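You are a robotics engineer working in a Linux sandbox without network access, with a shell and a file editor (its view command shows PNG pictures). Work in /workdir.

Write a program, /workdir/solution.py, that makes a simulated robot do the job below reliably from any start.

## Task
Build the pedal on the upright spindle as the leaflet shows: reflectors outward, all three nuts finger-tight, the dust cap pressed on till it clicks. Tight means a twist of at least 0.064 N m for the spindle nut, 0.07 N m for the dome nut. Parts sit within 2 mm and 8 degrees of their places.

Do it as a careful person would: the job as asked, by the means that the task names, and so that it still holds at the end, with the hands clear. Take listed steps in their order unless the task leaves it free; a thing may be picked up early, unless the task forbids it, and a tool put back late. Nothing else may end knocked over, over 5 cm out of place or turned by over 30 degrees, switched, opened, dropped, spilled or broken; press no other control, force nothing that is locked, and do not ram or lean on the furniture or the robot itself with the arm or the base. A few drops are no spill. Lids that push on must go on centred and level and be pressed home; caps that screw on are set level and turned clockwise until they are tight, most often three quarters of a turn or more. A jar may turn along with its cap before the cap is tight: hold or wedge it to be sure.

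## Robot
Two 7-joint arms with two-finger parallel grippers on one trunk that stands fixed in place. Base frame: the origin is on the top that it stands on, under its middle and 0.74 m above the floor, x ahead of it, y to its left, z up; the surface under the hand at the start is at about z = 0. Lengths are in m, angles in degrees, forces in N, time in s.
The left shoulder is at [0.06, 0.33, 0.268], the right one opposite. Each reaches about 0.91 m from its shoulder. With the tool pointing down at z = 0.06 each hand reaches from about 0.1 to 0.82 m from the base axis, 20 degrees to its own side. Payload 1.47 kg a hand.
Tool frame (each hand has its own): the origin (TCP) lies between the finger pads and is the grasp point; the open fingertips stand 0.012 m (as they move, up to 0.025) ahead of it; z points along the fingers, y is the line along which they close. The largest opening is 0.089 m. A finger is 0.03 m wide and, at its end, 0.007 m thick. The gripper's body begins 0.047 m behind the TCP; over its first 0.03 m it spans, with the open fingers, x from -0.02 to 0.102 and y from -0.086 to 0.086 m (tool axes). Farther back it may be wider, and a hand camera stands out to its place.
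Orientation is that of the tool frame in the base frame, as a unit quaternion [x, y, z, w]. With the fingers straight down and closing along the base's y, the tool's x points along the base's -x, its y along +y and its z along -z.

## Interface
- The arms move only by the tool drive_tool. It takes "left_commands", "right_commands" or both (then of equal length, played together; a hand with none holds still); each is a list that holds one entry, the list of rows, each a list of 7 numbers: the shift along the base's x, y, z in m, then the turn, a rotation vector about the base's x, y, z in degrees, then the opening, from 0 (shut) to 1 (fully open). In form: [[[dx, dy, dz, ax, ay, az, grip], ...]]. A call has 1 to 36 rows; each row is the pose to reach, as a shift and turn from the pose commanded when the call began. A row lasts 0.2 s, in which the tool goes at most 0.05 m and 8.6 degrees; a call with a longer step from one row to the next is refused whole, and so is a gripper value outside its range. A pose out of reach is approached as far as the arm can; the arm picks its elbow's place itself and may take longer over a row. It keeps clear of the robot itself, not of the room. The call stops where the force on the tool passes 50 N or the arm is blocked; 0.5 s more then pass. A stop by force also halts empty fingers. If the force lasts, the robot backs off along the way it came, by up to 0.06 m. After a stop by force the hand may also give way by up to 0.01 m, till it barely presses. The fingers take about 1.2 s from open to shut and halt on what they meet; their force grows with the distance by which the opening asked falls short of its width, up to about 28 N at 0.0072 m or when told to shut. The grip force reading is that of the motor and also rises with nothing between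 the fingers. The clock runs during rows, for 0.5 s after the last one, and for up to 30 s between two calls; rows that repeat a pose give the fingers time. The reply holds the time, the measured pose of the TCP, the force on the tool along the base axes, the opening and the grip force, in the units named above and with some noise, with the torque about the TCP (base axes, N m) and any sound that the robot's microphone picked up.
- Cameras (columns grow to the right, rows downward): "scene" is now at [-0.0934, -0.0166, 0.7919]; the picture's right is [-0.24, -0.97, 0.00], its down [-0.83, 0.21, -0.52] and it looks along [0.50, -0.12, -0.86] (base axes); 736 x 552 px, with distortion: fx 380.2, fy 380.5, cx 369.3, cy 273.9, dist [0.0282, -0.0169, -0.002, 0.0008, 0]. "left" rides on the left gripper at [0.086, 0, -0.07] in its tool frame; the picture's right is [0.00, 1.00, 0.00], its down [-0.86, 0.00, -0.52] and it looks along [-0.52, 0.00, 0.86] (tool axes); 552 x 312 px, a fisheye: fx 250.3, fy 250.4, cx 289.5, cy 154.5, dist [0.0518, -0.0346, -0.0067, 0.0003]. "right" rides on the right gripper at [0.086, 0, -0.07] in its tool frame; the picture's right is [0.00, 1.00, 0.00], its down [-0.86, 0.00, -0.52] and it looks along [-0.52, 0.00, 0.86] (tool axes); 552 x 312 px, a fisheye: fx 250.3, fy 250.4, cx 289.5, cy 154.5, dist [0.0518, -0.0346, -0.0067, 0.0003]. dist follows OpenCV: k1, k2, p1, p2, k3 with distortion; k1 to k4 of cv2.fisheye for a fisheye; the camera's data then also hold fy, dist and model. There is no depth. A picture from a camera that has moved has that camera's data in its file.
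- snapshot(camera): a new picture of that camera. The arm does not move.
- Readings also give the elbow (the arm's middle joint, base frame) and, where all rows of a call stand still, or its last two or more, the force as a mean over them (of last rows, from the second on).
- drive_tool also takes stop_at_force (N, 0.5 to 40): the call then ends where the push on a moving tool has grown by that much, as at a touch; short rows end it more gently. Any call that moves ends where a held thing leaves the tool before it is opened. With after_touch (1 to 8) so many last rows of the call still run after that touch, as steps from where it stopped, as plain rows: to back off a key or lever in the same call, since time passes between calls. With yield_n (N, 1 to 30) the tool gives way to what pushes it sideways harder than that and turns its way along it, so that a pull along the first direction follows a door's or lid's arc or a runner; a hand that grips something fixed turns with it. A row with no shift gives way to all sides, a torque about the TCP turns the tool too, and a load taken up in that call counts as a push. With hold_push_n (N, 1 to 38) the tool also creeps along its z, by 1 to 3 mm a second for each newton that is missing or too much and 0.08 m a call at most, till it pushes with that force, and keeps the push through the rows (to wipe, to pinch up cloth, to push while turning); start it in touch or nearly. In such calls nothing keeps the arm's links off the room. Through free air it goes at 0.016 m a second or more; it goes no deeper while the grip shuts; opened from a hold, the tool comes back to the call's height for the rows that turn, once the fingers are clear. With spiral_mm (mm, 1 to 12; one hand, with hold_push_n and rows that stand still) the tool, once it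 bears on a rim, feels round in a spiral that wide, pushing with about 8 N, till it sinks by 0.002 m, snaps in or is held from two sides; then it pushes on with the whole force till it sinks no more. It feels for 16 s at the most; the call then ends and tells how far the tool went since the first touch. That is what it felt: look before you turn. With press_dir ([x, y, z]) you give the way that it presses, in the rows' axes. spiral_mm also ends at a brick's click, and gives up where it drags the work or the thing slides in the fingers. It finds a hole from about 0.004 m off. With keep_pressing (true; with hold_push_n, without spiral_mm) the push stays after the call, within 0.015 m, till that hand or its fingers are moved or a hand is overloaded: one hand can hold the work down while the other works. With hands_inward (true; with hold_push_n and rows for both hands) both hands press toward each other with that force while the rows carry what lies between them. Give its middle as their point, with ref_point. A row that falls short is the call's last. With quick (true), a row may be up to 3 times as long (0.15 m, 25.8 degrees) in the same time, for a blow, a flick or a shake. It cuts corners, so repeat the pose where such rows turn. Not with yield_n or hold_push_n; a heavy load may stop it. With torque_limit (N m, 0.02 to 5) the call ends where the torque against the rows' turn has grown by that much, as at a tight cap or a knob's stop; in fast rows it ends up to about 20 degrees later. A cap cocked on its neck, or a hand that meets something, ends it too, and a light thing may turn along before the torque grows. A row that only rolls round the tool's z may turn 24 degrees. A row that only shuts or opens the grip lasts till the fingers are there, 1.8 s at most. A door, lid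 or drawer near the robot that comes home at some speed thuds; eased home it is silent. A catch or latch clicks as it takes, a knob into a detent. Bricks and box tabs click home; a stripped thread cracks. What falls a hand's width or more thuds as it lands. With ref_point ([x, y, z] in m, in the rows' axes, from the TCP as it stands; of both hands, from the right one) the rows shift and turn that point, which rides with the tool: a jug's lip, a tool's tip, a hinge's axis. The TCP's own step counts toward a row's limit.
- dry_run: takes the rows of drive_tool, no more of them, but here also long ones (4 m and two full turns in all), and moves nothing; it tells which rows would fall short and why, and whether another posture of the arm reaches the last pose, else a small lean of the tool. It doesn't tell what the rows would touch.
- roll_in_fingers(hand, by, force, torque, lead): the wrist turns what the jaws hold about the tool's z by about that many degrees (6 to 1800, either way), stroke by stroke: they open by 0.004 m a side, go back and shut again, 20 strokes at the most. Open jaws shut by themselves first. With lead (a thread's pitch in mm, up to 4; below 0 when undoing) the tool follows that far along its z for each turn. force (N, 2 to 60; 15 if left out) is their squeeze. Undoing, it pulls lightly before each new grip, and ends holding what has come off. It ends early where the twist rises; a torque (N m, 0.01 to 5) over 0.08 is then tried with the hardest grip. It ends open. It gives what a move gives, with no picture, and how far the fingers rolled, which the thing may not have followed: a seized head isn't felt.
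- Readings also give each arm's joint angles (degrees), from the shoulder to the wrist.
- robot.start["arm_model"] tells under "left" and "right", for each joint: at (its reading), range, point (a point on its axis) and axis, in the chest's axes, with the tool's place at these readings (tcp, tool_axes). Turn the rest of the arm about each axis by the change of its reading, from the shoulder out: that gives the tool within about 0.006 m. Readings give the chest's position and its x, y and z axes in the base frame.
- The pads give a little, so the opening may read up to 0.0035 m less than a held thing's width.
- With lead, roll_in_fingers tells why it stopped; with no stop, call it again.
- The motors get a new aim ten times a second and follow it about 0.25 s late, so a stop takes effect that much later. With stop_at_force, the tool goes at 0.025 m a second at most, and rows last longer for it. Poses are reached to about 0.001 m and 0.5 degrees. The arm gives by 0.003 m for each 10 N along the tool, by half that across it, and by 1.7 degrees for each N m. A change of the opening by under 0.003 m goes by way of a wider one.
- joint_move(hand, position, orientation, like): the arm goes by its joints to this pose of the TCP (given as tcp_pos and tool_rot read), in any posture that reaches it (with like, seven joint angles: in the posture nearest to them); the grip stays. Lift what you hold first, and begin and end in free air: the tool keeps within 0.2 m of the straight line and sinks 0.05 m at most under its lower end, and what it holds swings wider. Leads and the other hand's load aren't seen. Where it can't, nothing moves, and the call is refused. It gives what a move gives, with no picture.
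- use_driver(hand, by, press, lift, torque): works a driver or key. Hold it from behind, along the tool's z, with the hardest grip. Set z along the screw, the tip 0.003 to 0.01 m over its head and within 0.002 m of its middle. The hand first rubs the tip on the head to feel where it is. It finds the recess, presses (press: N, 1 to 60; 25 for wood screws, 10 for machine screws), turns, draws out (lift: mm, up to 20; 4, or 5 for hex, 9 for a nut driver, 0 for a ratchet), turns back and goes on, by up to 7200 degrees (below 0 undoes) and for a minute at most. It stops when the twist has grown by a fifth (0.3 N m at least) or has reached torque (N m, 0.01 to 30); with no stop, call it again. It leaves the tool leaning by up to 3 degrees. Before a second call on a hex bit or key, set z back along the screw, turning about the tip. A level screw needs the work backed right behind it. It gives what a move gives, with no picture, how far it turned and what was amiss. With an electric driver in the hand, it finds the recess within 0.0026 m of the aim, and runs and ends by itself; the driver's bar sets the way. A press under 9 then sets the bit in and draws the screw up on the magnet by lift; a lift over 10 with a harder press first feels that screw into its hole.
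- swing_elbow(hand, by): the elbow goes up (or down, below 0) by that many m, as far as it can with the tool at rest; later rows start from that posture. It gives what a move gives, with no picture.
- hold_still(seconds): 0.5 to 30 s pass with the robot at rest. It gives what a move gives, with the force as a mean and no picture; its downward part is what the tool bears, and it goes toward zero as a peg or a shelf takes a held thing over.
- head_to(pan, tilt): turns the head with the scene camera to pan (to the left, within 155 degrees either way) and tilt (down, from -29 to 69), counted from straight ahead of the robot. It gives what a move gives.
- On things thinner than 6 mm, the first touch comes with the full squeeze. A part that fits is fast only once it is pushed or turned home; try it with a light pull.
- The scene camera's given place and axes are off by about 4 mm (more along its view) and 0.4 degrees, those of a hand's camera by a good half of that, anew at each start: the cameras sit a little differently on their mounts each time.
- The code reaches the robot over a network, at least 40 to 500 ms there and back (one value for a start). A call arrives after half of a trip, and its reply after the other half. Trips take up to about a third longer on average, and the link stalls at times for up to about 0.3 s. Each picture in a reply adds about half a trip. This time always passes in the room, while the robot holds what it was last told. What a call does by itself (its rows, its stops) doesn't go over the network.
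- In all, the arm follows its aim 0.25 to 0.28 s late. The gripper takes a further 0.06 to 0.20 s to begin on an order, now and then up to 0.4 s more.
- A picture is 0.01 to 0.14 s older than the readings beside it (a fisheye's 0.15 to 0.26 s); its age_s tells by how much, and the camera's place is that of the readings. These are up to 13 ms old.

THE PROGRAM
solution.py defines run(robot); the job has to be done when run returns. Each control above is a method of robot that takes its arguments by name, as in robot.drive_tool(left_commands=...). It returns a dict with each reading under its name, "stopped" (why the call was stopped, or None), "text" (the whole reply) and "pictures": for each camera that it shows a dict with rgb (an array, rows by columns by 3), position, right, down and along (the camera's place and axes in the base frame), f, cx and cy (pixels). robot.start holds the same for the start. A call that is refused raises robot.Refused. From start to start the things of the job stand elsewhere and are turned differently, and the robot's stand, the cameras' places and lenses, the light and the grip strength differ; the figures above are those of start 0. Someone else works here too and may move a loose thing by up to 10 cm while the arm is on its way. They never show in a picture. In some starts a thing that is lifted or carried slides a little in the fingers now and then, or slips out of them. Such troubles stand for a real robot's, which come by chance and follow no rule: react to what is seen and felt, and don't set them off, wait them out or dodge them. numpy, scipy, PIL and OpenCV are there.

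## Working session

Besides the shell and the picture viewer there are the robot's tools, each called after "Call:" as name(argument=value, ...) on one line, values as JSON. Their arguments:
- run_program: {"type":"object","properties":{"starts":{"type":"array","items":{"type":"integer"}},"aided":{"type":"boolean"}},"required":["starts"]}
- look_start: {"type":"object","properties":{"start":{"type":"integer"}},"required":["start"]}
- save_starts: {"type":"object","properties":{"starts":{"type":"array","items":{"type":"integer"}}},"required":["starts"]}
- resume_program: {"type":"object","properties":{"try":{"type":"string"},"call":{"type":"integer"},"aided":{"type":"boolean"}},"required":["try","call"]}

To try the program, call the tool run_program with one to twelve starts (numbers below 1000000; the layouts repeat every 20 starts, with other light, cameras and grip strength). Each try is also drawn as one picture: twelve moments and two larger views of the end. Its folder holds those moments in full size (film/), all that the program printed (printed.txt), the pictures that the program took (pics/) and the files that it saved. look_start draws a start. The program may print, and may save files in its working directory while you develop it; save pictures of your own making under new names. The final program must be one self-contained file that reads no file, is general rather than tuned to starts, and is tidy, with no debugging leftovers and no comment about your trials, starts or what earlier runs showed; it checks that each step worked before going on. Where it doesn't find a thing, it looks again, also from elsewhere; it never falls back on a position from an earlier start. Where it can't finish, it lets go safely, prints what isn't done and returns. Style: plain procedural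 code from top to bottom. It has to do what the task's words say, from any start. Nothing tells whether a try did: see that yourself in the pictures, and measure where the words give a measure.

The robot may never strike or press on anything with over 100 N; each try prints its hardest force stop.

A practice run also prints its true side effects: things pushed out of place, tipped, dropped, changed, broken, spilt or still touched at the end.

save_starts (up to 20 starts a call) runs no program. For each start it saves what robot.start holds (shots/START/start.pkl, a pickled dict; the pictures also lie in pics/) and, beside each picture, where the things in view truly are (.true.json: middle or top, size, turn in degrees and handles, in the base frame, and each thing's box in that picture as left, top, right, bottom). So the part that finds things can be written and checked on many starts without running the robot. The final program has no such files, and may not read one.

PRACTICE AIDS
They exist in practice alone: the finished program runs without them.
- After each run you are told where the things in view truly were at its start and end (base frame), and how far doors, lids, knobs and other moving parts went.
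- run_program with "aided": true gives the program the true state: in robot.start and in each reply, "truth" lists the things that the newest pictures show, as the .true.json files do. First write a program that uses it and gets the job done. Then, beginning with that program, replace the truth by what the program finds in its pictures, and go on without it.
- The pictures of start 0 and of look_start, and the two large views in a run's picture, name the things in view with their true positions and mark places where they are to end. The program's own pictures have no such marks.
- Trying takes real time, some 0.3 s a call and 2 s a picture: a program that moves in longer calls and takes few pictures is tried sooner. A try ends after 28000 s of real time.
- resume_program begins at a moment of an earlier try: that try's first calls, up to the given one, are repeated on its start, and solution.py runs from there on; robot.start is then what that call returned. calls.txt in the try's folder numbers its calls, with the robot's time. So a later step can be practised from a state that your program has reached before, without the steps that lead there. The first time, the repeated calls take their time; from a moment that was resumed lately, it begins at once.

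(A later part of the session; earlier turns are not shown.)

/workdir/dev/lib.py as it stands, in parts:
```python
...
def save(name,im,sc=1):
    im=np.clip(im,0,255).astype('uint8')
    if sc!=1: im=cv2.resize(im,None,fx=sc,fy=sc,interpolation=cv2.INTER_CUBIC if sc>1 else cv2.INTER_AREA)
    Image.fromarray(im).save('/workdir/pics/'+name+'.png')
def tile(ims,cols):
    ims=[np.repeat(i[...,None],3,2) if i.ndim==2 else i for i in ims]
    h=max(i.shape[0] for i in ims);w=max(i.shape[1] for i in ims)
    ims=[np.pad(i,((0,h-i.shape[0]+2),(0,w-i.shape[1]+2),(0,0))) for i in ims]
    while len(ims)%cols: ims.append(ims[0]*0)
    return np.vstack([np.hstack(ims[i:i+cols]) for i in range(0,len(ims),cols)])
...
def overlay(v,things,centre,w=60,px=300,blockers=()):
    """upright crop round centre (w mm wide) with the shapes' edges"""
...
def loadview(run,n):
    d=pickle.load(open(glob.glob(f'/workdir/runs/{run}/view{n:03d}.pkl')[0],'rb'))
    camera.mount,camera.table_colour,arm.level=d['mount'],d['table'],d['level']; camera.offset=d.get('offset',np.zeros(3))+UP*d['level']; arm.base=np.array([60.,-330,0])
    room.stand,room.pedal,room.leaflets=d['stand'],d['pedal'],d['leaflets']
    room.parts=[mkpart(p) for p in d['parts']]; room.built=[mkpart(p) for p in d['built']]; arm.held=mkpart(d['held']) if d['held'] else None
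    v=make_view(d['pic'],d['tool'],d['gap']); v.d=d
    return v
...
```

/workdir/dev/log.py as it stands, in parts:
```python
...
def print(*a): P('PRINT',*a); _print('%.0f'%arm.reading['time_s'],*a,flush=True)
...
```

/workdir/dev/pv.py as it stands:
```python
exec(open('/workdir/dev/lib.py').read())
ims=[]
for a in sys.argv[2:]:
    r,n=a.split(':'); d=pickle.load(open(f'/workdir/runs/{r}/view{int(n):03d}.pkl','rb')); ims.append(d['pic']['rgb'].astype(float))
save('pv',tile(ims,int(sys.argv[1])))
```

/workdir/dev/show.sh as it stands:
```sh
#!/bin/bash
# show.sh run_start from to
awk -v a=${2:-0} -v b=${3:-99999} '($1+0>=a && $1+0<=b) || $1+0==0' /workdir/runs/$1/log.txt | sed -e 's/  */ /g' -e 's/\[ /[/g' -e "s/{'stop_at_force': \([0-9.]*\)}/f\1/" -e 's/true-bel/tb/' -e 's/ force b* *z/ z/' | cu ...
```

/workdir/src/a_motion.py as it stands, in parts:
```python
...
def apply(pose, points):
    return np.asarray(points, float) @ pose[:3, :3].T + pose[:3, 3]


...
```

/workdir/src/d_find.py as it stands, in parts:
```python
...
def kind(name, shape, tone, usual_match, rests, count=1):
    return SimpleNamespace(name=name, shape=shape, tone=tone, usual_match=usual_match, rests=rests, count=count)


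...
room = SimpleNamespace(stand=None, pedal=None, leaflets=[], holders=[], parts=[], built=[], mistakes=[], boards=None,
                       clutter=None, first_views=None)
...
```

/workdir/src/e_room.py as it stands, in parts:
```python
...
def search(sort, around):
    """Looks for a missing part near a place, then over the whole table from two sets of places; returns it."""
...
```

Call:
run_program(starts=[3,5,7,9], aided=true)

```text
start 3: the program ran to its end; ended at 2777 s after 1927 calls; force stops 0; side effects: none; picture: runs/031_start3/film.png
truly, at the start (base frame, m): large bearing middle [0.308, -0.002, 0.025], turned -91.0 degrees; pedal barrel middle [0.286, -0.145, 0.043], turned 6.0 degrees; small bearing middle [0.307, -0.07, 0.025], turned -91.0 degrees; brass washer middle [0.368, -0.004, 0.023], turned -91.0 degrees; pedal end plate middle [0.347, -0.322, 0.019], turned -105.0 degrees; rubber tread middle [0.464, -0.168, 0.031], turned 4.0 degrees; amber reflector middle [0.39, -0.367, 0.041], turned -15.0 degrees; rubber tread middle [0.177, -0.11, 0.031], turned 180.0 degrees; amber reflector middle [0.407, -0.305, 0.041], turned -15.0 degrees; spindle nut middle [0.367, -0.072, 0.025], turned -91.0 degrees; dust cap middle [0.088, -0.081, 0.01], turned -144.0 degrees; dome nut middle [0.435, -0.131, 0.007], turned 126.0 degrees; dome nut middle [0.393, -0.397, 0.017], turned -141.0 degrees; spoke guard middle [0.451, 0.11, 0.077], turned -90.0 degrees; shiny twenty-eight-tooth sprocket middle [0.403, 0.11, 0.065], turned -90.0 degrees; shiny sixteen-tooth sprocket middle [0.354, 0.11, 0.041], turned -90.0 degrees
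truly, at the end (base frame, m): large bearing middle [0.348, -0.18, 0.039], turned -137.0 degrees; pedal barrel middle [0.348, -0.181, 0.078], turned -117.0 degrees; small bearing middle [0.348, -0.18, 0.118], turned -151.0 degrees; brass washer middle [0.348, -0.18, 0.122], turned -151.0 degrees; pedal end plate middle [0.349, -0.18, 0.109], turned -117.0 degrees; rubber tread middle [0.335, -0.206, 0.077], turned -117.0 degrees; amber reflector middle [0.366, -0.147, 0.076], turned 63.0 degrees; rubber tread middle [0.362, -0.155, 0.077], turned 63.0 degrees; amber reflector middle [0.331, -0.214, 0.076], turned 63.0 degrees; spindle nut middle [0.348, -0.18, 0.126], turned -104.0 degrees; dust cap middle [0.088, -0.081, 0.01], turned -144.0 degrees; dome nut middle [0.335, -0.206, 0.117], turned 112.0 degrees; dome nut middle [0.352, -0.158, 0.116], turned 133.0 degrees; peg board middle [0.379, -0.038, 0.019], turned -91.0 degrees; leaflet middle [0.617, -0.203, 0.133], turned -87.0 degrees; peg board middle [0.367, -0.332, 0.012], turned -96.0 degrees
1382 Trying again: the fingers missed the dome nut.
1830 Trying again: the dome nut could not be picked up.
1921 Trying again: the fingers missed the dome nut.
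1960 Trying again: the fingers missed the dome nut.
2140 Trying again: the dome nut finds no way on.
2181 Trying again: the fingers missed the dome nut.
2399 Trying again: the dome nut finds no way on.
2486 Trying again: the fingers lost the dome nut.
2631 Trying again: a finger met something beside the dome nut.
2690 Trying again: a finger met something beside the dome nut.
2719 Trying again: a finger met something beside the dome nut.
2771 Not done: dome nut, dust cap, because the dome nut could not be fitted.
2777 END real 2423 cpu 296

start 5: the program ran to its end; ended at 1698 s after 1171 calls; force stops 0; side effects: none; picture: runs/031_start5/film.png
truly, at the start (base frame, m): large bearing middle [0.186, 0.059, 0.025], turned -90.0 degrees; pedal barrel middle [0.344, -0.137, 0.042], turned 133.0 degrees; small bearing middle [0.186, -0.009, 0.025], turned -90.0 degrees; brass washer middle [0.246, 0.059, 0.023], turned -90.0 degrees; pedal end plate middle [0.226, -0.285, 0.019], turned -90.0 degrees; rubber tread middle [0.162, -0.409, 0.031], turned 107.0 degrees; amber reflector middle [0.28, -0.317, 0.041], turned 0.0 degrees; rubber tread middle [0.308, -0.29, 0.041], turned -1.0 degrees; amber reflector middle [0.28, -0.253, 0.041], turned 0.0 degrees; spindle nut middle [0.246, -0.009, 0.025], turned -90.0 degrees; dust cap middle [0.017, -0.208, 0.01], turned 56.0 degrees; dome nut middle [0.142, -0.083, 0.007], turned 137.0 degrees; dome nut middle [0.319, -0.381, 0.007], turned 25.0 degrees; spoke guard middle [0.351, 0.16, 0.077], turned -90.0 degrees; leaflet middle [0.528, -0.097, 0.133], turned -91.0 degrees; shiny twenty-eight-tooth sprocket middle [0.303, 0.16, 0.065], turned -90.0 degrees
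truly, at the end (base frame, m): large bearing middle [0.248, -0.13, 0.039], turned -92.0 degrees; pedal barrel middle [0.248, -0.129, 0.078], turned 90.0 degrees; small bearing middle [0.248, -0.13, 0.118], turned -124.0 degrees; brass washer middle [0.248, -0.13, 0.122], turned -109.0 degrees; pedal end plate middle [0.248, -0.129, 0.109], turned -90.0 degrees; rubber tread middle [0.248, -0.158, 0.077], turned -89.0 degrees; amber reflector middle [0.249, -0.167, 0.076], turned 91.0 degrees; rubber tread middle [0.248, -0.1, 0.077], turned 91.0 degrees; amber reflector middle [0.247, -0.092, 0.076], turned 91.0 degrees; dust cap middle [0.248, -0.129, 0.127], turned 5.0 degrees; dome nut middle [0.248, -0.158, 0.117], turned -160.0 degrees; dome nut middle [0.248, -0.1, 0.117], turned 72.0 degrees; peg board middle [0.258, 0.025, 0.019], turned -90.0 degrees; peg board middle [0.256, -0.285, 0.012], turned -90.0 degrees; peg board middle [0.253, 0.538, 0.015], turned -90.0 degrees; leaflet middle [0.528, -0.097, 0.133], turned -91.0 degrees
1693 The pedal is built.
1698 END real 1576 cpu 116

start 7: the program ran to its end; ended at 1859 s after 1259 calls; force stops 0; side effects: none; picture: runs/031_start7/film.png
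truly, at the start (base frame, m): large bearing middle [0.237, 0.024, 0.025], turned -85.0 degrees; pedal barrel middle [0.113, -0.132, 0.042], turned 2.0 degrees; small bearing middle [0.243, -0.044, 0.025], turned -85.0 degrees; brass washer middle [0.297, 0.028, 0.023], turned -85.0 degrees; pedal end plate middle [0.226, -0.303, 0.019], turned -83.0 degrees; rubber tread middle [0.204, -0.421, 0.012], turned -157.0 degrees; amber reflector middle [0.283, -0.329, 0.041], turned 7.0 degrees; rubber tread middle [0.404, -0.28, 0.031], turned -59.0 degrees; amber reflector middle [0.276, -0.265, 0.041], turned 7.0 degrees; spindle nut middle [0.302, -0.039, 0.025], turned -85.0 degrees; dust cap middle [0.403, -0.197, 0.01], turned -25.0 degrees; dome nut middle [0.223, -0.175, 0.007], turned 36.0 degrees; dome nut middle [0.472, -0.385, 0.007], turned 134.0 degrees; leaflet middle [0.568, -0.117, 0.133], turned -93.0 degrees; spoke guard middle [0.401, 0.16, 0.077], turned -90.0 degrees; shiny twenty-eight-tooth sprocket middle [0.353, 0.16, 0.065], turned -90.0 degrees
truly, at the end (base frame, m): large bearing middle [0.298, -0.13, 0.039], turned -90.0 degrees; pedal barrel middle [0.298, -0.13, 0.078], turned -90.0 degrees; small bearing middle [0.298, -0.13, 0.118], turned -124.0 degrees; brass washer middle [0.298, -0.13, 0.122], turned -121.0 degrees; pedal end plate middle [0.299, -0.13, 0.109], turned 90.0 degrees; rubber tread middle [0.298, -0.1, 0.077], turned 91.0 degrees; amber reflector middle [0.299, -0.168, 0.076], turned 92.0 degrees; rubber tread middle [0.299, -0.159, 0.077], turned -88.0 degrees; amber reflector middle [0.298, -0.092, 0.076], turned 91.0 degrees; spindle nut middle [0.298, -0.13, 0.126], turned -90.0 degrees; dust cap middle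 [0.298, -0.13, 0.126], turned -46.0 degrees; dome nut middle [0.298, -0.101, 0.117], turned 106.0 degrees; dome nut middle [0.298, -0.159, 0.117], turned 74.0 degrees; peg board middle [0.312, -0.005, 0.019], turned -85.0 degrees; leaflet middle [0.568, -0.117, 0.133], turned -93.0 degrees; peg board middle [0.258, -0.299, 0.012], turned -83.0 degrees
1006 Trying again: the hand fell short.
1120 Trying again: a finger met something beside the dome nut.
1167 Trying again: a finger met something beside the dome nut.
1854 The pedal is built.
1859 END real 1699 cpu 146

start 9: the program ran to its end; ended at 921 s after 505 calls; force stops 0; side effects: none; picture: runs/031_start9/film.png
truly, at the start (base frame, m): large bearing middle [0.194, -0.222, 0.025], turned -86.0 degrees; pedal barrel middle [0.147, -0.467, 0.042], turned -56.0 degrees; small bearing middle [0.199, -0.29, 0.025], turned -86.0 degrees; brass washer middle [0.254, -0.218, 0.023], turned -86.0 degrees; pedal end plate middle [0.326, -0.535, 0.019], turned -90.0 degrees; rubber tread middle [0.272, -0.634, 0.031], turned 12.0 degrees; amber reflector middle [0.38, -0.567, 0.041], turned 0.0 degrees; rubber tread middle [0.159, -0.588, 0.031], turned 168.0 degrees; amber reflector middle [0.38, -0.503, 0.041], turned 0.0 degrees; spindle nut middle [0.258, -0.286, 0.025], turned -86.0 degrees; dust cap middle [0.283, -0.375, 0.01], turned -54.0 degrees; dome nut middle [0.428, -0.556, 0.017], turned 59.0 degrees; dome nut middle [0.281, -0.581, 0.017], turned -146.0 degrees; spoke guard middle [0.451, -0.09, 0.077], turned -90.0 degrees; shiny twenty-eight-tooth sprocket middle [0.403, -0.09, 0.065], turned -90.0 degrees; sprocket spacer middle [0.449, 0.032, 0.027], turned -90.0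 degrees
truly, at the end (base frame, m): large bearing middle [0.348, -0.38, 0.039], turned -127.0 degrees; pedal barrel middle [0.349, -0.381, 0.078], turned -93.0 degrees; small bearing middle [0.348, -0.38, 0.118], turned -127.0 degrees; brass washer middle [0.348, -0.38, 0.122], turned -135.0 degrees; pedal end plate middle [0.326, -0.535, 0.019], turned -90.0 degrees; rubber tread middle [0.272, -0.634, 0.031], turned 12.0 degrees; amber reflector middle [0.38, -0.567, 0.041], turned 0.0 degrees; rubber tread middle [0.35, -0.352, 0.08], turned 90.0 degrees; amber reflector middle [0.38, -0.503, 0.041], turned 0.0 degrees; spindle nut middle [0.348, -0.38, 0.126], turned -105.0 degrees; dust cap middle [0.283, -0.375, 0.01], turned -54.0 degrees; dome nut middle [0.428, -0.556, 0.017], turned 59.0 degrees; dome nut middle [0.281, -0.581, 0.017], turned -146.0 degrees; peg board middle [0.268, -0.251, 0.019], turned -86.0 degrees; leaflet middle [0.596, -0.424, 0.133], turned -94.0 degrees; peg board middle [0.358, -0.535, 0.012], turned -90.0 degrees
772 Trying again: the tread doesn't go down to its seat.
799 Trying again: the tread doesn't go down to its seat.
825 Trying again: the tread doesn't go down to its seat.
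850 Trying again: the tread doesn't go down to its seat.
878 Trying again: the tread doesn't go down to its seat.
904 Trying again: the tread doesn't go down to its seat.
914 Not done: tread, tread, reflector, reflector, end plate, dome nut, dome nut, dust cap, because the tread could not be fitted.
921 END real 723 cpu 70
```

```bash
cd /workdir; python3 dev/sum.py 031_start3 031_start5 031_start7 031_start9
```

```text
== 031_start3
 put_down
196 large_bearing: in0 sl1 [lar p0 m1.35 t2.0 r-0.7]
270 barrel: in0 sl1 [bar p-90 m1.16 t1.4 r0.4]
343 small_bearing: in1 sl0 mend_small_bearing push_down [sma p-90 m0.96 t1.8 r1.4]
410 washer: in0 sl0 [was p-90 m1.22 t1.6 r0.4]
464 spindle_nut: [spi p-90 m0.86 t1.7 r0.4]
649 tread: in1 sl0 [tre p-91 m0.81 t2.4 r-0.6 y0.0]
718 tread: in0 sl0 [tre p-93 m0.91 t2.2 r0.0 y0.6]
782 reflector: [tre p-92 m0.82 t2.4 r-0.4 y0.1] in19 sl0 [ref p-92 m1.27 t0.8 r-1.0]
920 reflector: [tre p-92 m0.81 t2.4 r-0.4 y0.9] in0 sl0 [ref p-92 m1.01 t1.0 r-0.9]
991 end_plate: [tre p-92 m1.04 t2.5 r-0.2 y0.1] [tre p-93 m1.12 t1.8 r-0.4 y0.3] in0 sl0 push_down [end p-93 m0.78 t1.5 r-0.7]
1085 dome_nut: in2 T T push_down [dom p-99 m0.00 t1.5 r-1.2]
1353 dome_nut: !the fingers missed the dome nut@1382 drag close:NOT search drag close:NOT search drag drag close:NOT search drag close:NOT search drag !the dome nut could not be picked up@1830
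1833 dome_nut: put_down !the fingers missed the dome nut@1921 !the fingers missed the dome nut@1959 !the dome nut finds no way on@2140 put_down
2155 dome_nut: !the fingers missed the dome nut@2180 close:L put_down !the dome nut finds no way on@2399 put_down
2412 dome_nut: in5 !the fingers lost the dome nut@2486 take_stock close:NOT push_down [dom p-116 m0.00 t1.5 r-2.9] mend_dome_nut !a finger met something beside the dome nut@2630 push_down [dom ABSENT p-116 m0.00 t1.5 r-3.0] push_down [dom p-116 m0.00 t1.5 r-2.9] mend_dome_nut !a finger met something beside the dome nut@2689 push_down [dom p-116 m0.00 t1.5 r-2.8] mend_dome_nut !a finger met something beside the dome nut@2719 push_down [dom ABSENT p-117 m0.00 t1.5 r-3.1] push_down [dom p-117 m0.00 t1.5 r-3.0]
== 031_start5
103 large_bearing: in0 sl0 [lar p-0 m1.36 t2.1 r-0.2]
191 barrel: in0 sl1 [bar p90 m1.22 t1.4 r-0.3]
256 small_bearing: in0 sl0 mend_small_bearing push_down [sma p90 m0.73 t1.5 r3.0] mend_small_bearing push_down [sma p89 m0.82 t1.6 r0.3]
333 washer: in2 sl0 [was p90 m1.25 t1.6 r0.1]
388 spindle_nut: [spi p89 m0.92 t1.7 r0.7]
580 tread: in0 sl0 [tre p89 m0.90 t2.3 r-0.7 y1.5]
637 tread: put_down in1 sl2 [tre p88 m0.95 t2.3 r-0.3 y-0.1]
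741 reflector: [tre p89 m0.95 t2.3 r-0.8 y0.8] in4 sl2 [ref p88 m1.16 t1.8 r-0.6]
816 reflector: [tre p89 m0.97 t2.4 r-0.5 y0.7] in9 sl2 [ref p89 m1.15 t1.9 r-0.1]
909 end_plate: [tre p88 m1.06 t2.2 r-0.5 y1.1] [tre p89 m1.03 t2.4 r-0.9 y0.0] put_down in3 sl1 push_down [end p87 m0.84 t1.5 r-0.7]
1036 dome_nut: in1 T T push_down [dom p76 m0.00 t1.5 r-0.7]
1271 dome_nut: in3 T T push_down [dom p67 m0.00 t1.5 r-0.9]
1518 dust_cap: put_down sl2 in1 snap mend_dust_cap push_down [dus p66 m0.78 t1.7 r1.6] mend_dust_cap push_down [dus p66 m0.77 t1.7 r1.7] square_pedal turn_by [end p89 m0.75 t1.3 r-0.9]
== 031_start7
100 large_bearing: in0 sl0 [lar p0 m1.27 t2.1 r0.1]
186 barrel: in0 sl1 [bar p-89 m1.19 t1.4 r0.0]
254 small_bearing: in0 sl0 mend_small_bearing push_down shake_barrel push_down [sma p-89 m0.97 t1.9 r3.3] mend_small_bearing push_down [sma p-90 m0.83 t1.9 r-0.1]
361 washer: in1 sl0 [was p-90 m1.21 t1.7 r-0.2]
416 spindle_nut: [spi p-90 m0.92 t1.7 r-0.0]
606 tread: in0 sl2 [tre p-92 m0.91 t2.3 r-0.6 y1.2]
672 tread: close:L SLIDE[1.7, -0.0, -1.9][-0.0, 8.7, -0.1] put_down close:L put_down in0 sl7 [tre p-92 m1.03 t2.2 r-0.6 y-1.0]
835 reflector: [tre p-92 m0.99 t2.3 r-1.0 y1.8] in0 sl0 [ref p-91 m1.16 t1.4 r-1.4]
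897 reflector: [tre p-92 m0.93 t2.4 r-0.6 y0.1] in0 sl0 [ref p-92 m1.03 t1.5 r-1.0]
959 end_plate: [tre p-92 m1.06 t2.3 r-0.7 y2.6] [tre p-92 m1.04 t2.0 r-0.9 y0.3] !the hand fell short@1006 in0 sl0 push_down [end p-92 m0.78 t1.4 r-0.6]
1076 dome_nut: !a finger met something beside the dome nut@1120 !a finger met something beside the dome nut@1166 put_down in1 T T push_down [dom p-98 m0.00 t1.4 r-0.7]
1480 dome_nut: put_down in2 T T push_down [dom p-103 m0.00 t1.4 r-0.8]
1767 dust_cap: sl3 in1 mend_dust_cap push_down snap [dus p-103 m0.78 t1.8 r-0.2] square_pedal turn_by [end p-90 m0.81 t1.6 r-1.1]
== 031_start9
126 large_bearing: in0 sl0 [lar p0 m1.16 t1.7 r0.7]
227 barrel: in0 sl0 [bar p90 m1.12 t1.4 r0.4]
308 small_bearing: in0 sl0 mend_small_bearing push_down [sma p90 m0.76 t1.5 r2.5] mend_small_bearing push_down [sma p90 m0.79 t1.4 r0.3]
413 washer: in4 sl0 [was p90 m1.15 t1.6 r0.2]
490 spindle_nut: [spi p90 m0.82 t1.7 r0.8]
684 tread: SLIDE[-3.0, -0.1, 2.9][0.2, -3.3, -0.1] in0 sl1 [tre p87 m0.94 t2.1 r2.7 y2.4] mend_tread push_down !the tread doesn't go down to its seat@771 [tre p87 m1.07 t1.8 r2.9 y3.3] mend_tread push_down !the tread doesn't go down to its seat@798 [tre p86 m1.00 t2.1 r2.3 y2.5] mend_tread push_down !the tread doesn't go down to its seat@824 [tre p87 m0.82 t2.2 r3.4 y-0.4] mend_tread push_down !the tread doesn't go down to its seat@850 [tre p87 m1.07 t1.8 r2.7 y3.5] mend_tread push_down !the tread doesn't go down to its seat@877 [tre p87 m1.01 t2.2 r2.0 y2.4] mend_tread push_down !the tread doesn't go down to its seat@903 [tre p87 m0.95 t2.2 r2.5 y1.5]
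```

```bash
cd /workdir; dev/show.sh 031_start9 600 800 230
```

```text
 674.5 > roll_in_fingers {'by': 1800, 'lead': 1.25, 'force': 15, 'torque': 0.12} the twist at the wrist rose to the torque asked for {'fingers rolled': 979.0, 'strokes': 8} z 147.3 side [-0.1 0.2] F [0.3, 0.1, 0.7] T [-0.02, 0.0, 
 684.0 seat view 66 spindle nut THERE pedal 90.2 [-0. -0.1] match 0.82 tone 1.76 raised 0.8 turned -43.5 off [0.3 0. ] tb [0.3 -0.1 -0.6] yaw -105.0 tilt 0
 684.0 fit_tread
 699.4 close tread views 68 n 3 [158.6 -587.6 31. ] yaw 169 tilt 0 match 1.07 tb [0.4 -0.4 -0. ] yaw 168.0 tilt 0
 699.4 grip yaw -191 lean 0 point [0. 0. 13.9] roll -50 clear [6, 6]
 714.9 shut gap 24.2 z 66.6 28.2
 718.6 held view 72 0.63 d [-0.2 0.3 -0.2] rot [-0.1 -0. 0.1] foot [158.2 -588.3 21. ] tb [0.8 0.2 0. ] yaw 168.0 tilt 0
 718.6 picked gap 24.2 lean [-0. 0.] foot [158.2 -588.3 21. ] tb [0.8 0.2 0. ] yaw 168.0 tilt 0
 724.7 held view 73 0.61 d [-3. -0.1 2.9] rot [0.2 -3.3 -0.1] foot [347.8 -347.8 150.8] tb [0.1 -0.5 0.2] yaw 90.0 tilt 4
 727.9 held view 74 0.54 d [-0.2 0.1 0.1] rot [-0. -0.2 0.1] foot [347.6 -351.3 126.7] tb [0.4 -0.6 0.3] yaw 90.0 tilt 1
 735.4 in [0.4 0.4 -5.3] foot [348.1 -350.7 112.2] tb [-0.1 -1.2 0.8] yaw 91.0 tilt 1
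 743.1 > f5 row 9 z 117.7 side [0.5 -0.9] F [-0.5, 0.5, 0.0] T [-0.03, -0.01, -0.03] gap 24.2 foot [349.1 -350.3 48.3] tb [-0.1 -0.6 0.7] yaw 91.0 tilt 1
 743.1 slid foot [349.1 -350.3 48.3] tb [-0.1 -0.6 0.7] yaw 91.0 tilt 1
 755.1 seat view 75 tread THERE pedal 87.4 [0.4 0.1] match 0.94 tone 2.11 raised 2.7 turned 2.4 off [-0.5 -0.5] tb [0.2 0.5 -0.1] yaw 91.0 tilt 1
 755.1 mend_tread
 755.1 push_down
 766.6 > f4 row 23 z 135.3 side [1. 0.4] F [0.8, -0.1, 1.4] T [-0.01, 0.02, -0.01] gap 7.1 
 769.5 > {'hold_push_n': 10} z 135.0 side [0.4 0.3] F [-1.1, 2.5, 8.8] T [0.0, 0.08, -0.04] gap 7.1 
 771.5 pushed 1.8
 771.5 TROUBLE the tread doesn't go down to its seat
 771.5 PRINT Trying again: the tread doesn't go down to its seat.
 771.5 free_hand
 782.5 seat view 77 tread THERE pedal 87.4 [0.3 -0.4] match 1.07 tone 1.83 raised 2.9 turned 3.3 off [-0.6 -0.2] tb [0.3 -0.1 -0.4] yaw 91.0 tilt 1
 782.5 mend_tread
 782.5 push_down
 793.8 > f4 row 23 z 135.7 side [0.7 0.7] F [-0.4, 0.4, 1.3] T [0.0, 0.03, -0.01] gap 8.4 
 796.6 > {'hold_push_n': 10} z 135.3 side [1. 0.1] F [-4.0, 3.8, 10.3] T [0.07, 0.18, -0.1] gap 9.0 
 798.7 pushed 2.0
 798.7 TROUBLE the tread doesn't go down to its seat
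 798.7 PRINT Trying again: the tread doesn't go down to its seat.
 798.7 free_hand
```

```bash
cd /workdir; export OMP_NUM_THREADS=1 OPENBLAS_NUM_THREADS=1; cat > dev/t50.py <<'E'
exec(open('/workdir/dev/lib.py').read())
ims=[]
for n in (75,76,77,78,79,80):
    v=loadview('031_start9',n)
    c=apply(room.pedal,[29,0,50])
    ims.append(overlay(v,[],c,70,400))
    print([ (t['name'],t['centre'],t['yaw'],t['tilt']) for t in v.d['truth'] if t['name'] in('rubber tread','pedal barrel')])
save('a',tile(ims,3))
E
python3 dev/t50.py; python3 dev/pv.py 2 031_start9:75 031_start9:76 031_start9:77 031_start9:78
```

```text
[('pedal barrel', [0.348, -0.38, 0.078], -93.0, 0), ('rubber tread', [0.35, -0.351, 0.08], 91.0, 1)]
[('pedal barrel', [0.348, -0.38, 0.078], -93.0, 0), ('rubber tread', [0.272, -0.634, 0.031], 12.0, 0), ('rubber tread', [0.35, -0.351, 0.08], 91.0, 1)]
[('pedal barrel', [0.349, -0.381, 0.078], -93.0, 0), ('rubber tread', [0.35, -0.352, 0.08], 91.0, 1)]
[('pedal barrel', [0.349, -0.381, 0.078], -93.0, 0), ('rubber tread', [0.272, -0.634, 0.031], 12.0, 0), ('rubber tread', [0.35, -0.352, 0.08], 91.0, 1)]
[('pedal barrel', [0.349, -0.381, 0.078], -93.0, 0), ('rubber tread', [0.351, -0.352, 0.08], 90.0, 1)]
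[('pedal barrel', [0.349, -0.381, 0.078], -93.0, 0), ('rubber tread', [0.272, -0.634, 0.031], 12.0, 0), ('rubber tread', [0.351, -0.352, 0.08], 90.0, 1)]
```

View /workdir/pics/a.png

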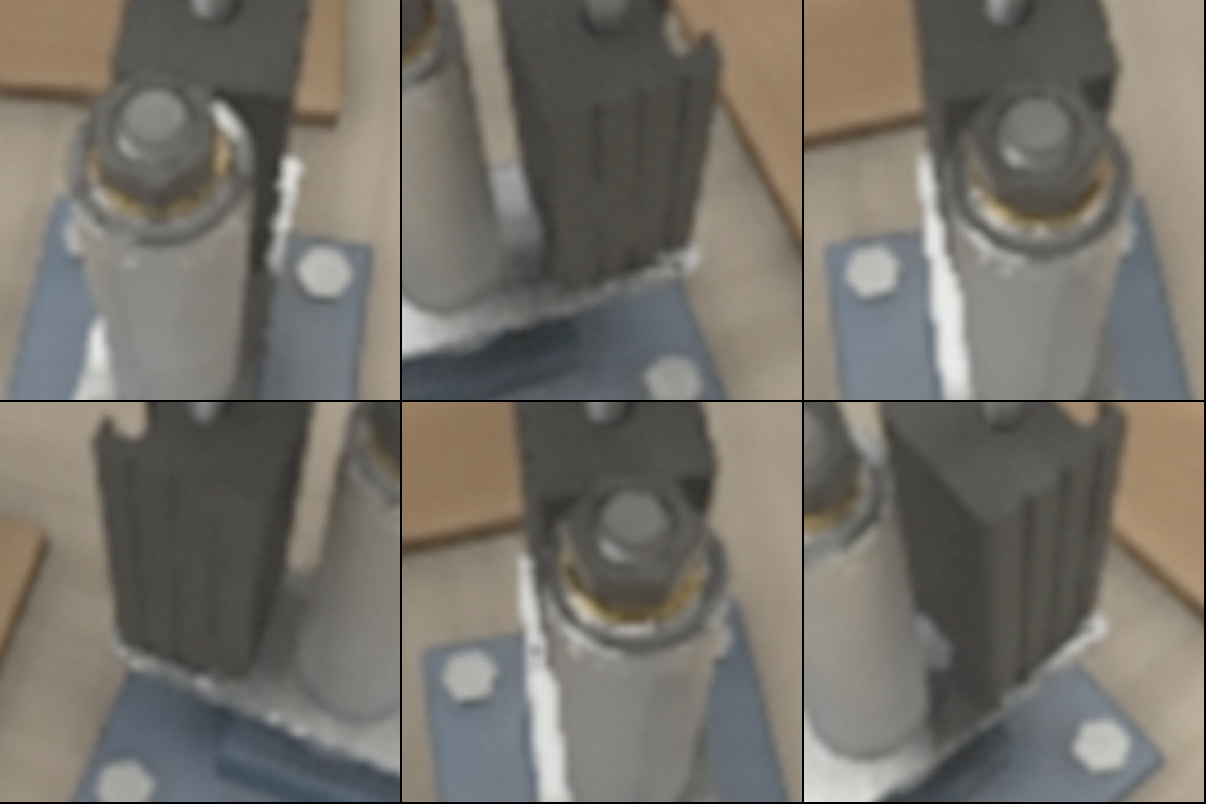

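View /workdir/runs/031_start9/film.png

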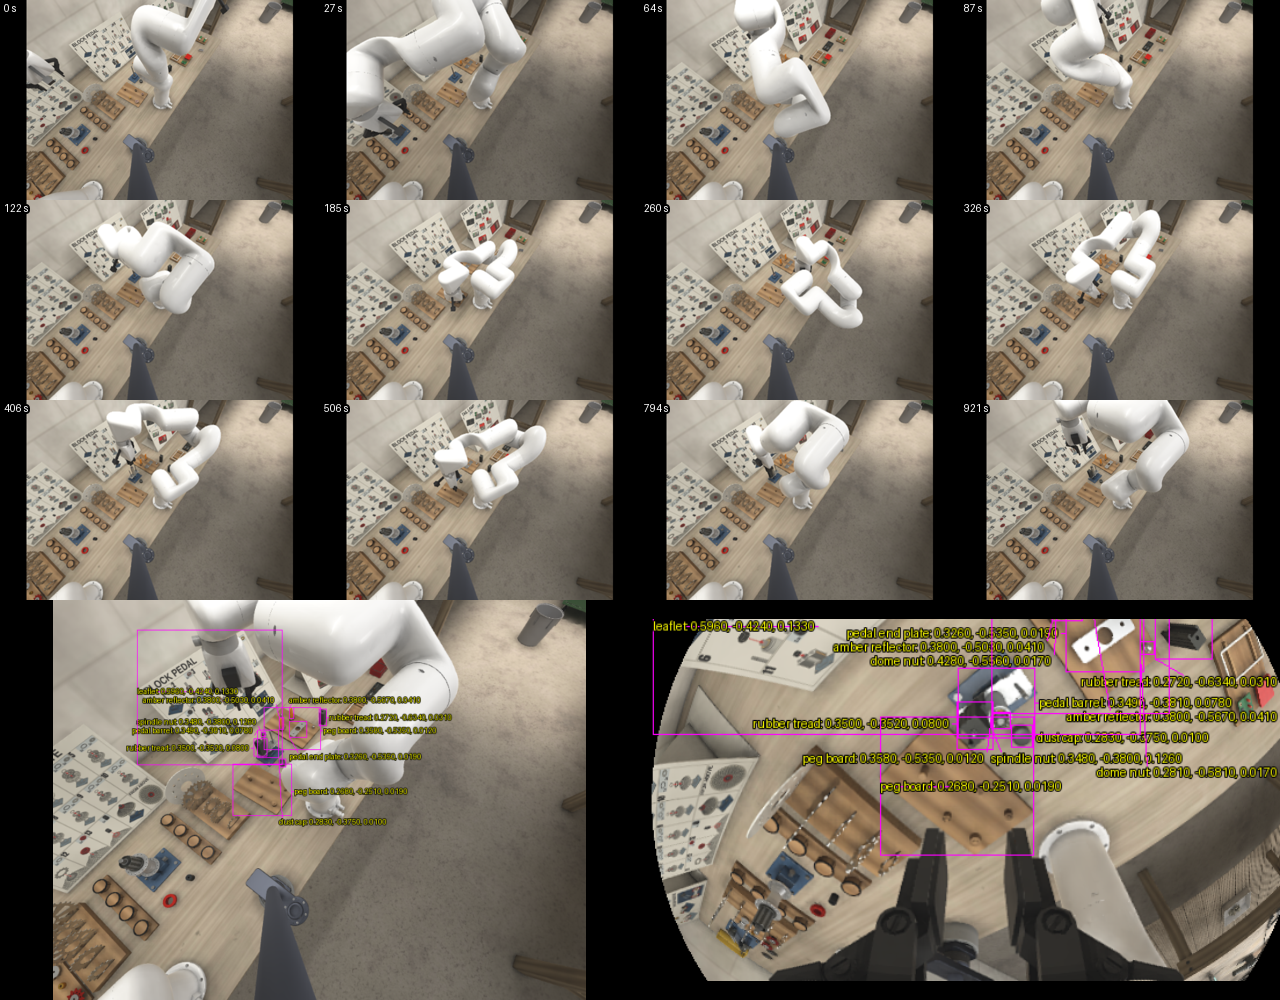

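```bash
cd /workdir; export OMP_NUM_THREADS=1 OPENBLAS_NUM_THREADS=1; grep -h "close barrel\|seat view.*barrel" runs/031_*/log.txt | cut -c1-150; cat > dev/t50.py <<'E'
exec(open('/workdir/dev/lib.py').read())
import re
ims=[]
for r in ('031_start9','031_start5','031_start7'):
    l=[l for l in open(f'/workdir/runs/{r}/log.txt') if 'close barrel' in l][-1]
    n0=int(re.search(r'views (\d+)',l)[1])
    for n in range(n0,n0+4):
        v=loadview(r,n)
        b=[p for p in room.parts if p.kind.name=='barrel'][0]
        ims.append(overlay(v,[],apply(b.pose,[0,0,12]),100,400))
save('a',tile(ims,4))
E
python3 dev/t50.py
```

```text
 155.1    close barrel views 21 n 3  [ 285.6 -145.3   42.3] yaw 6  tilt 5 match 1.17 true-bel [0.4 0.3 0.7] yaw 6.0 tilt 5
 196.8    close barrel views 27 n 3  [176.5  -7.6  41.7] yaw 30  tilt 0 match 1.24 true-bel [-0.5 -0.4  0.3] yaw 30.0 tilt 0
 284.4    close barrel views 39 n 3  [176.4  -7.9  41.7] yaw 30  tilt 0 match 1.27 true-bel [-0.4 -0.1  0.3] yaw 30.0 tilt 0
 343.2   seat view 46 barrel THERE pedal -90.1 [-0.1 -0.5] match 1.16 tone 1.46 raised 0.4 turned 0.0 off [0. 0.] true-bel [ 0.   0.7 -0.1] yaw -90.0 
 203.2    close barrel views 30 n 3  [ 343.7 -137.3   41.7] yaw 133  tilt 0 match 1.27 true-bel [0.3 0.3 0.3] yaw 133.0 tilt 0
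 256.1   seat view 37 barrel THERE pedal 90.0 [0.2 0.1] match 1.22 tone 1.44 raised -0.3 turned 0.0 off [0. 0.] true-bel [ 0.1 -0.1  0.5] yaw 90.0 til
 197.0    close barrel views 30 n 3  [ 113.3 -131.6   41.7] yaw 2  tilt 0 match 1.26 true-bel [-0.3 -0.4  0.3] yaw 2.0 tilt 0
 254.0   seat view 37 barrel THERE pedal -89.9 [-0.9 -0.3] match 1.19 tone 1.47 raised 0.0 turned -0.0 off [0. 0.] true-bel [-0.3 -0.4  0.2] yaw -90.0
 242.9    close barrel views 30 n 3  [ 146.9 -466.8   41.7] yaw 123  tilt 0 match 1.18 true-bel [ 0.1 -0.2  0.3] yaw -56.0 tilt 0
 308.6   seat view 37 barrel THERE pedal 90.2 [-0.2 -0.2] match 1.12 tone 1.47 raised 0.4 turned -0.0 off [-0.1 -0. ] true-bel [ 0.3  0.3 -0.2] yaw -9
```

View /workdir/pics/a.png

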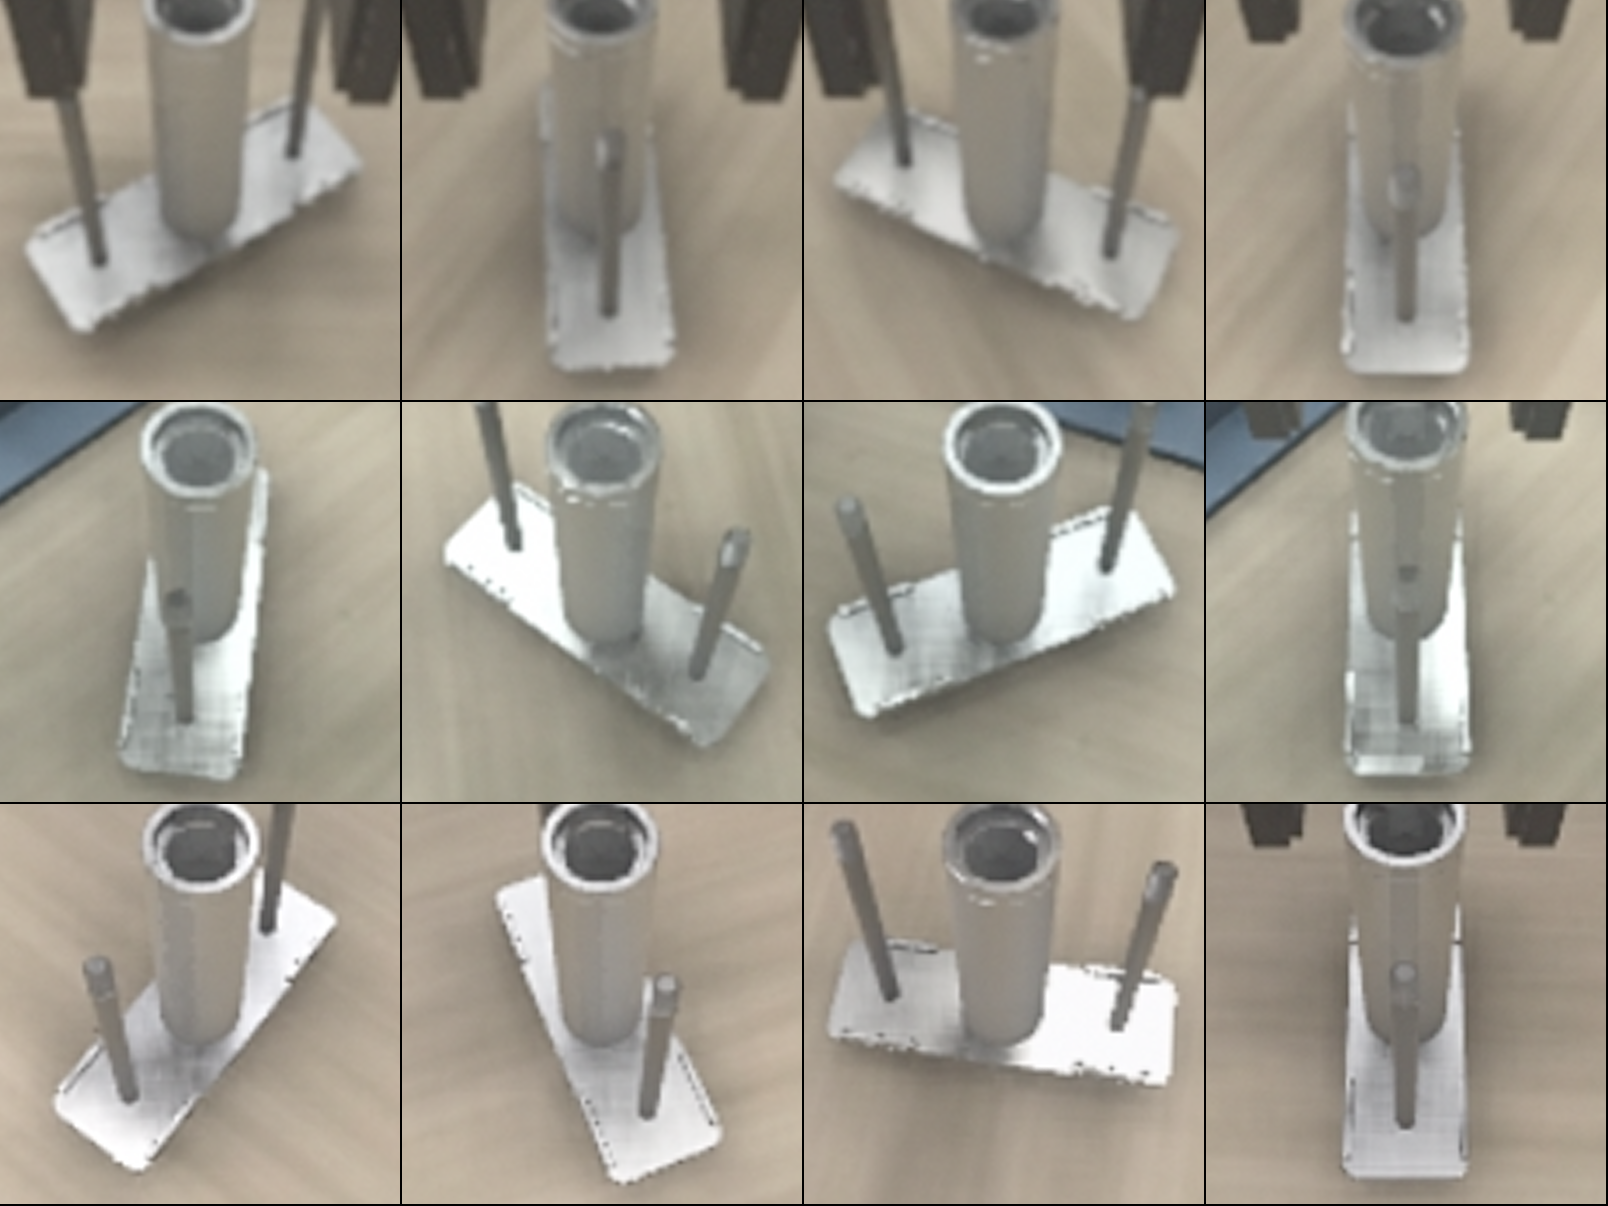

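```bash
cd /workdir; dev/show.sh 031_start3 1350 2000 200 | grep -v "dry:" | head -120
```

```text
1352.4 > {'hold_push_n': 3} z 147.2 side [0.2 -0.5] F [-1.9, -1.3, 2.5] T [-0.02, -0.02, -0.02] gap 0.0 
1353.9 pushed -1.2
1353.9 seat view 149 dome nut THERE pedal -99.9 [0.4 0.3] match 0.00 tone 1.55 raised -1.2 turned 0.0 off [0. 0.] tb [-0.5 0.4 0.5] yaw 129.0 tilt 0
1353.9 fit_dome_nut
1366.3 close dome nut views 151 n 3 [390.2 -396.3 16.5] yaw 38 tilt 0 match 0.84 tb [-0.2 0.3 0.5] yaw -141.0 tilt 0
1366.3 grip yaw -82 lean 0 point [-8. 0. 21.4] roll -109 clear [2, 6]
1380.1 shut gap 14.7 z 38.1 27.8
1382.1 TROUBLE the fingers missed the dome nut
1382.1 PRINT Trying again: the fingers missed the dome nut.
1393.2 close dome nut views 155 n 3 [393.1 -401.6 6.5] yaw 24 tilt 0 match 0.75 tb [-0.1 -1.4 -0.5] yaw 174.0 tilt 90
1393.2 grip None
1393.2 grip None
1393.2 grip None
1393.2 grip None
1393.2 drag
1411.9 > f3 row 14 z 35.2 side [1.1 1. ] F [-0.1, -0.6, 1.2] T [0.05, 0.01, -0.01] gap 0.0 
1429.2 close dome nut views 158 n 0 NOT THERE [378.8 -415.6 6.5] yaw 24 tilt 0 match 0.75 tb [13.2 12.6 -0.5] yaw 174.0 tilt 90
1429.2 search
1479.8 close dome nut views 166 n 6 [392.4 -401.5 6.5] yaw 27 tilt 0 match 0.63 tb [-0.4 -1.5 -0.5] yaw 174.0 tilt 90
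1479.8 grip None
1479.8 grip None
1479.8 grip None
1479.8 grip None
1479.8 drag
1500.5 > f3 row 16 z 35.3 side [-0.5 0.1] F [-0.8, -1.0, -0.4] T [0.04, 0.0, -0.02] gap 0.2 
1518.0 close dome nut views 172 n 0 NOT THERE [378.8 -414.8 6.5] yaw 27 tilt 0 match 0.63 tb [13.2 11.8 -0.5] yaw 174.0 tilt 90
1518.0 search
1568.0 close dome nut views 180 n 6 [392.5 -401.6 6.5] yaw 22 tilt 0 match 0.59 tb [-0.5 -1.4 -0.5] yaw 174.0 tilt 90
1568.0 grip None
1568.0 grip None
1568.0 grip None
1568.0 grip None
1568.0 drag
1591.2 > f3 row 16 z 35.4 side [0.7 -0.3] F [-0.8, -0.2, 1.5] T [0.02, -0.03, -0.01] gap 0.0 
1592.9 > f6 row 5 z 35.5 side [-6.1 -6.2] F [-0.5, 1.6, 2.3] T [0.04, -0.01, -0.02] gap 0.0 
1621.2 close dome nut views 186 n 6 [392.2 -402.7 7.2] yaw 23 tilt 20 match 0.78 tb [-0.2 -0.3 -1.2] yaw 174.0 tilt 90
1621.2 grip None
1621.2 grip None
1621.2 grip None
1621.2 grip None
1621.2 drag
1648.7 > f3 row 12 z 35.4 side [1. -0.4] F [-0.1, 1.2, 0.9] T [0.03, 0.01, -0.01] gap 0.0 
1666.8 close dome nut views 192 n 0 NOT THERE [374.8 -414.8 7.2] yaw 23 tilt 20 match 0.78 tb [18.2 11.8 -1.2] yaw 177.0 tilt 90
1666.8 search
1716.6 close dome nut views 200 n 6 [392.7 -402. 6.5] yaw 16 tilt 0 match 0.64 tb [0.3 -1. -0.5] yaw 177.0 tilt 90
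1716.6 grip None
1716.6 grip None
1716.6 grip None
1716.6 grip None
1716.6 drag
1739.6 > f3 row 17 z 35.2 side [0.1 0. ] F [0.3, 0.1, 0.7] T [-0.02, 0.0, 0.04] gap 0.0 
1760.4 close dome nut views 206 n 0 NOT THERE [375.7 -412.4 6.5] yaw 16 tilt 0 match 0.64 tb [17.3 8.4 -0.5] yaw 177.0 tilt 90
1760.4 search
1798.2 close dome nut views 214 n 3 [392.9 -402.4 6.5] yaw 25 tilt 0 match 0.87 tb [0.1 -1.6 -0.5] yaw 177.0 tilt 90
1798.2 grip None
1798.2 grip None
1798.2 grip None
1798.2 grip None
1798.2 drag
1824.8 > f3 row 11 z 35.3 side [0.7 0. ] F [-1.0, 0.6, 1.5] T [-0.02, 0.03, -0.01] gap 0.2 
1830.1 TROUBLE the dome nut could not be picked up
1830.1 PRINT Trying again: the dome nut could not be picked up.
1830.1 free_hand
1833.1 fit_dome_nut
1860.7 close dome nut views 217 n 6 [384.4 -406.4 6.9] yaw 45 tilt 10 match 0.75 tb [-0.4 -1.6 -0.9] yaw 177.0 tilt 90
1860.7 grip None
1860.7 grip None
1860.7 grip None
1860.7 grip yaw -104 lean -6 point [12. 0. 18.6] roll -98 clear [1, 6]
1877.3 shut gap 12.9 z 28.4 27.7
1880.6 held view 224 0.32 d [0.1 0.1 0.1] rot [-0. 0. 0.] foot [383.5 -404.3 30.9] tb [0.3 0.4 -1.4] yaw 167.0 tilt 91
1880.6 picked gap 12.9 lean [8.2 -5.7] foot [383.5 -404.3 30.9] tb [0.3 0.4 -1.4] yaw 167.0 tilt 91
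1880.6 put_down 0.0
1889.2 held view 225 0.19 d [-0. -0. -0.] rot [0. 0. 0.] foot [216.1 -173.8 20.1] tb [-0.1 -0.2 -0.6] yaw -143.0 tilt 82
1893.4 > f2.5 row 6 z 30.5 side [0. -1.3] F [0.1, -0.1, 0.2] T [0.0, 0.05, 0.01] gap 12.9 foot [215.6 -176.4 1. ] tb [0.4 -0.6 -0.5] yaw -143.0 tilt 82
1908.4 close dome nut views 226 n 3 [215.5 -176. 6.5] yaw -1 tilt 0 match 0.91 tb [0.5 -1. -0.5] yaw -150.0 tilt 90
1908.4 grip yaw -121 lean -0 point [8. 0. 21.4] roll -34 clear [6, 6]
1918.9 shut gap 15.6 z 27.5 28.2
1921.4 TROUBLE the fingers missed the dome nut
1921.4 PRINT Trying again: the fingers missed the dome nut.
1946.5 close dome nut views 230 n 6 [214.8 -175.6 6.5] yaw 51 tilt 0 match 0.77 tb [1.2 -1.4 -0.5] yaw -150.0 tilt 90
1946.5 grip yaw -189 lean -0 point [8. 0. 21.4] roll 55 clear [6, 6]
1957.1 shut gap 15.9 z 26.7 27.7
1959.6 TROUBLE the fingers missed the dome nut
1959.6 PRINT Trying again: the fingers missed the dome nut.
1983.1 close dome nut views 237 n 6 [215. -175.3 6.5] yaw -0 tilt 0 match 0.82 tb [1. -0.7 -0.5] yaw -150.0 tilt 90
1983.1 grip yaw -240 lean 0 point [8. 0. 21.4] roll 99 clear [6, 6]
1994.8 shut gap 13.0 z 26.9 28.4
1997.9 held view 244 0.25 d [-0.1 0. -0.1] rot [-0. 0. 0.] foot [214.5 -176.2 19.5] tb [0.5 -1.8 -1. ] yaw -151.0 tilt 90
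1997.9 picked gap 13.0 lean [-0. -0.] foot [214.5 -176.2 19.5] tb [0.5 -1.8 -1. ] yaw -151.0 tilt 90
```

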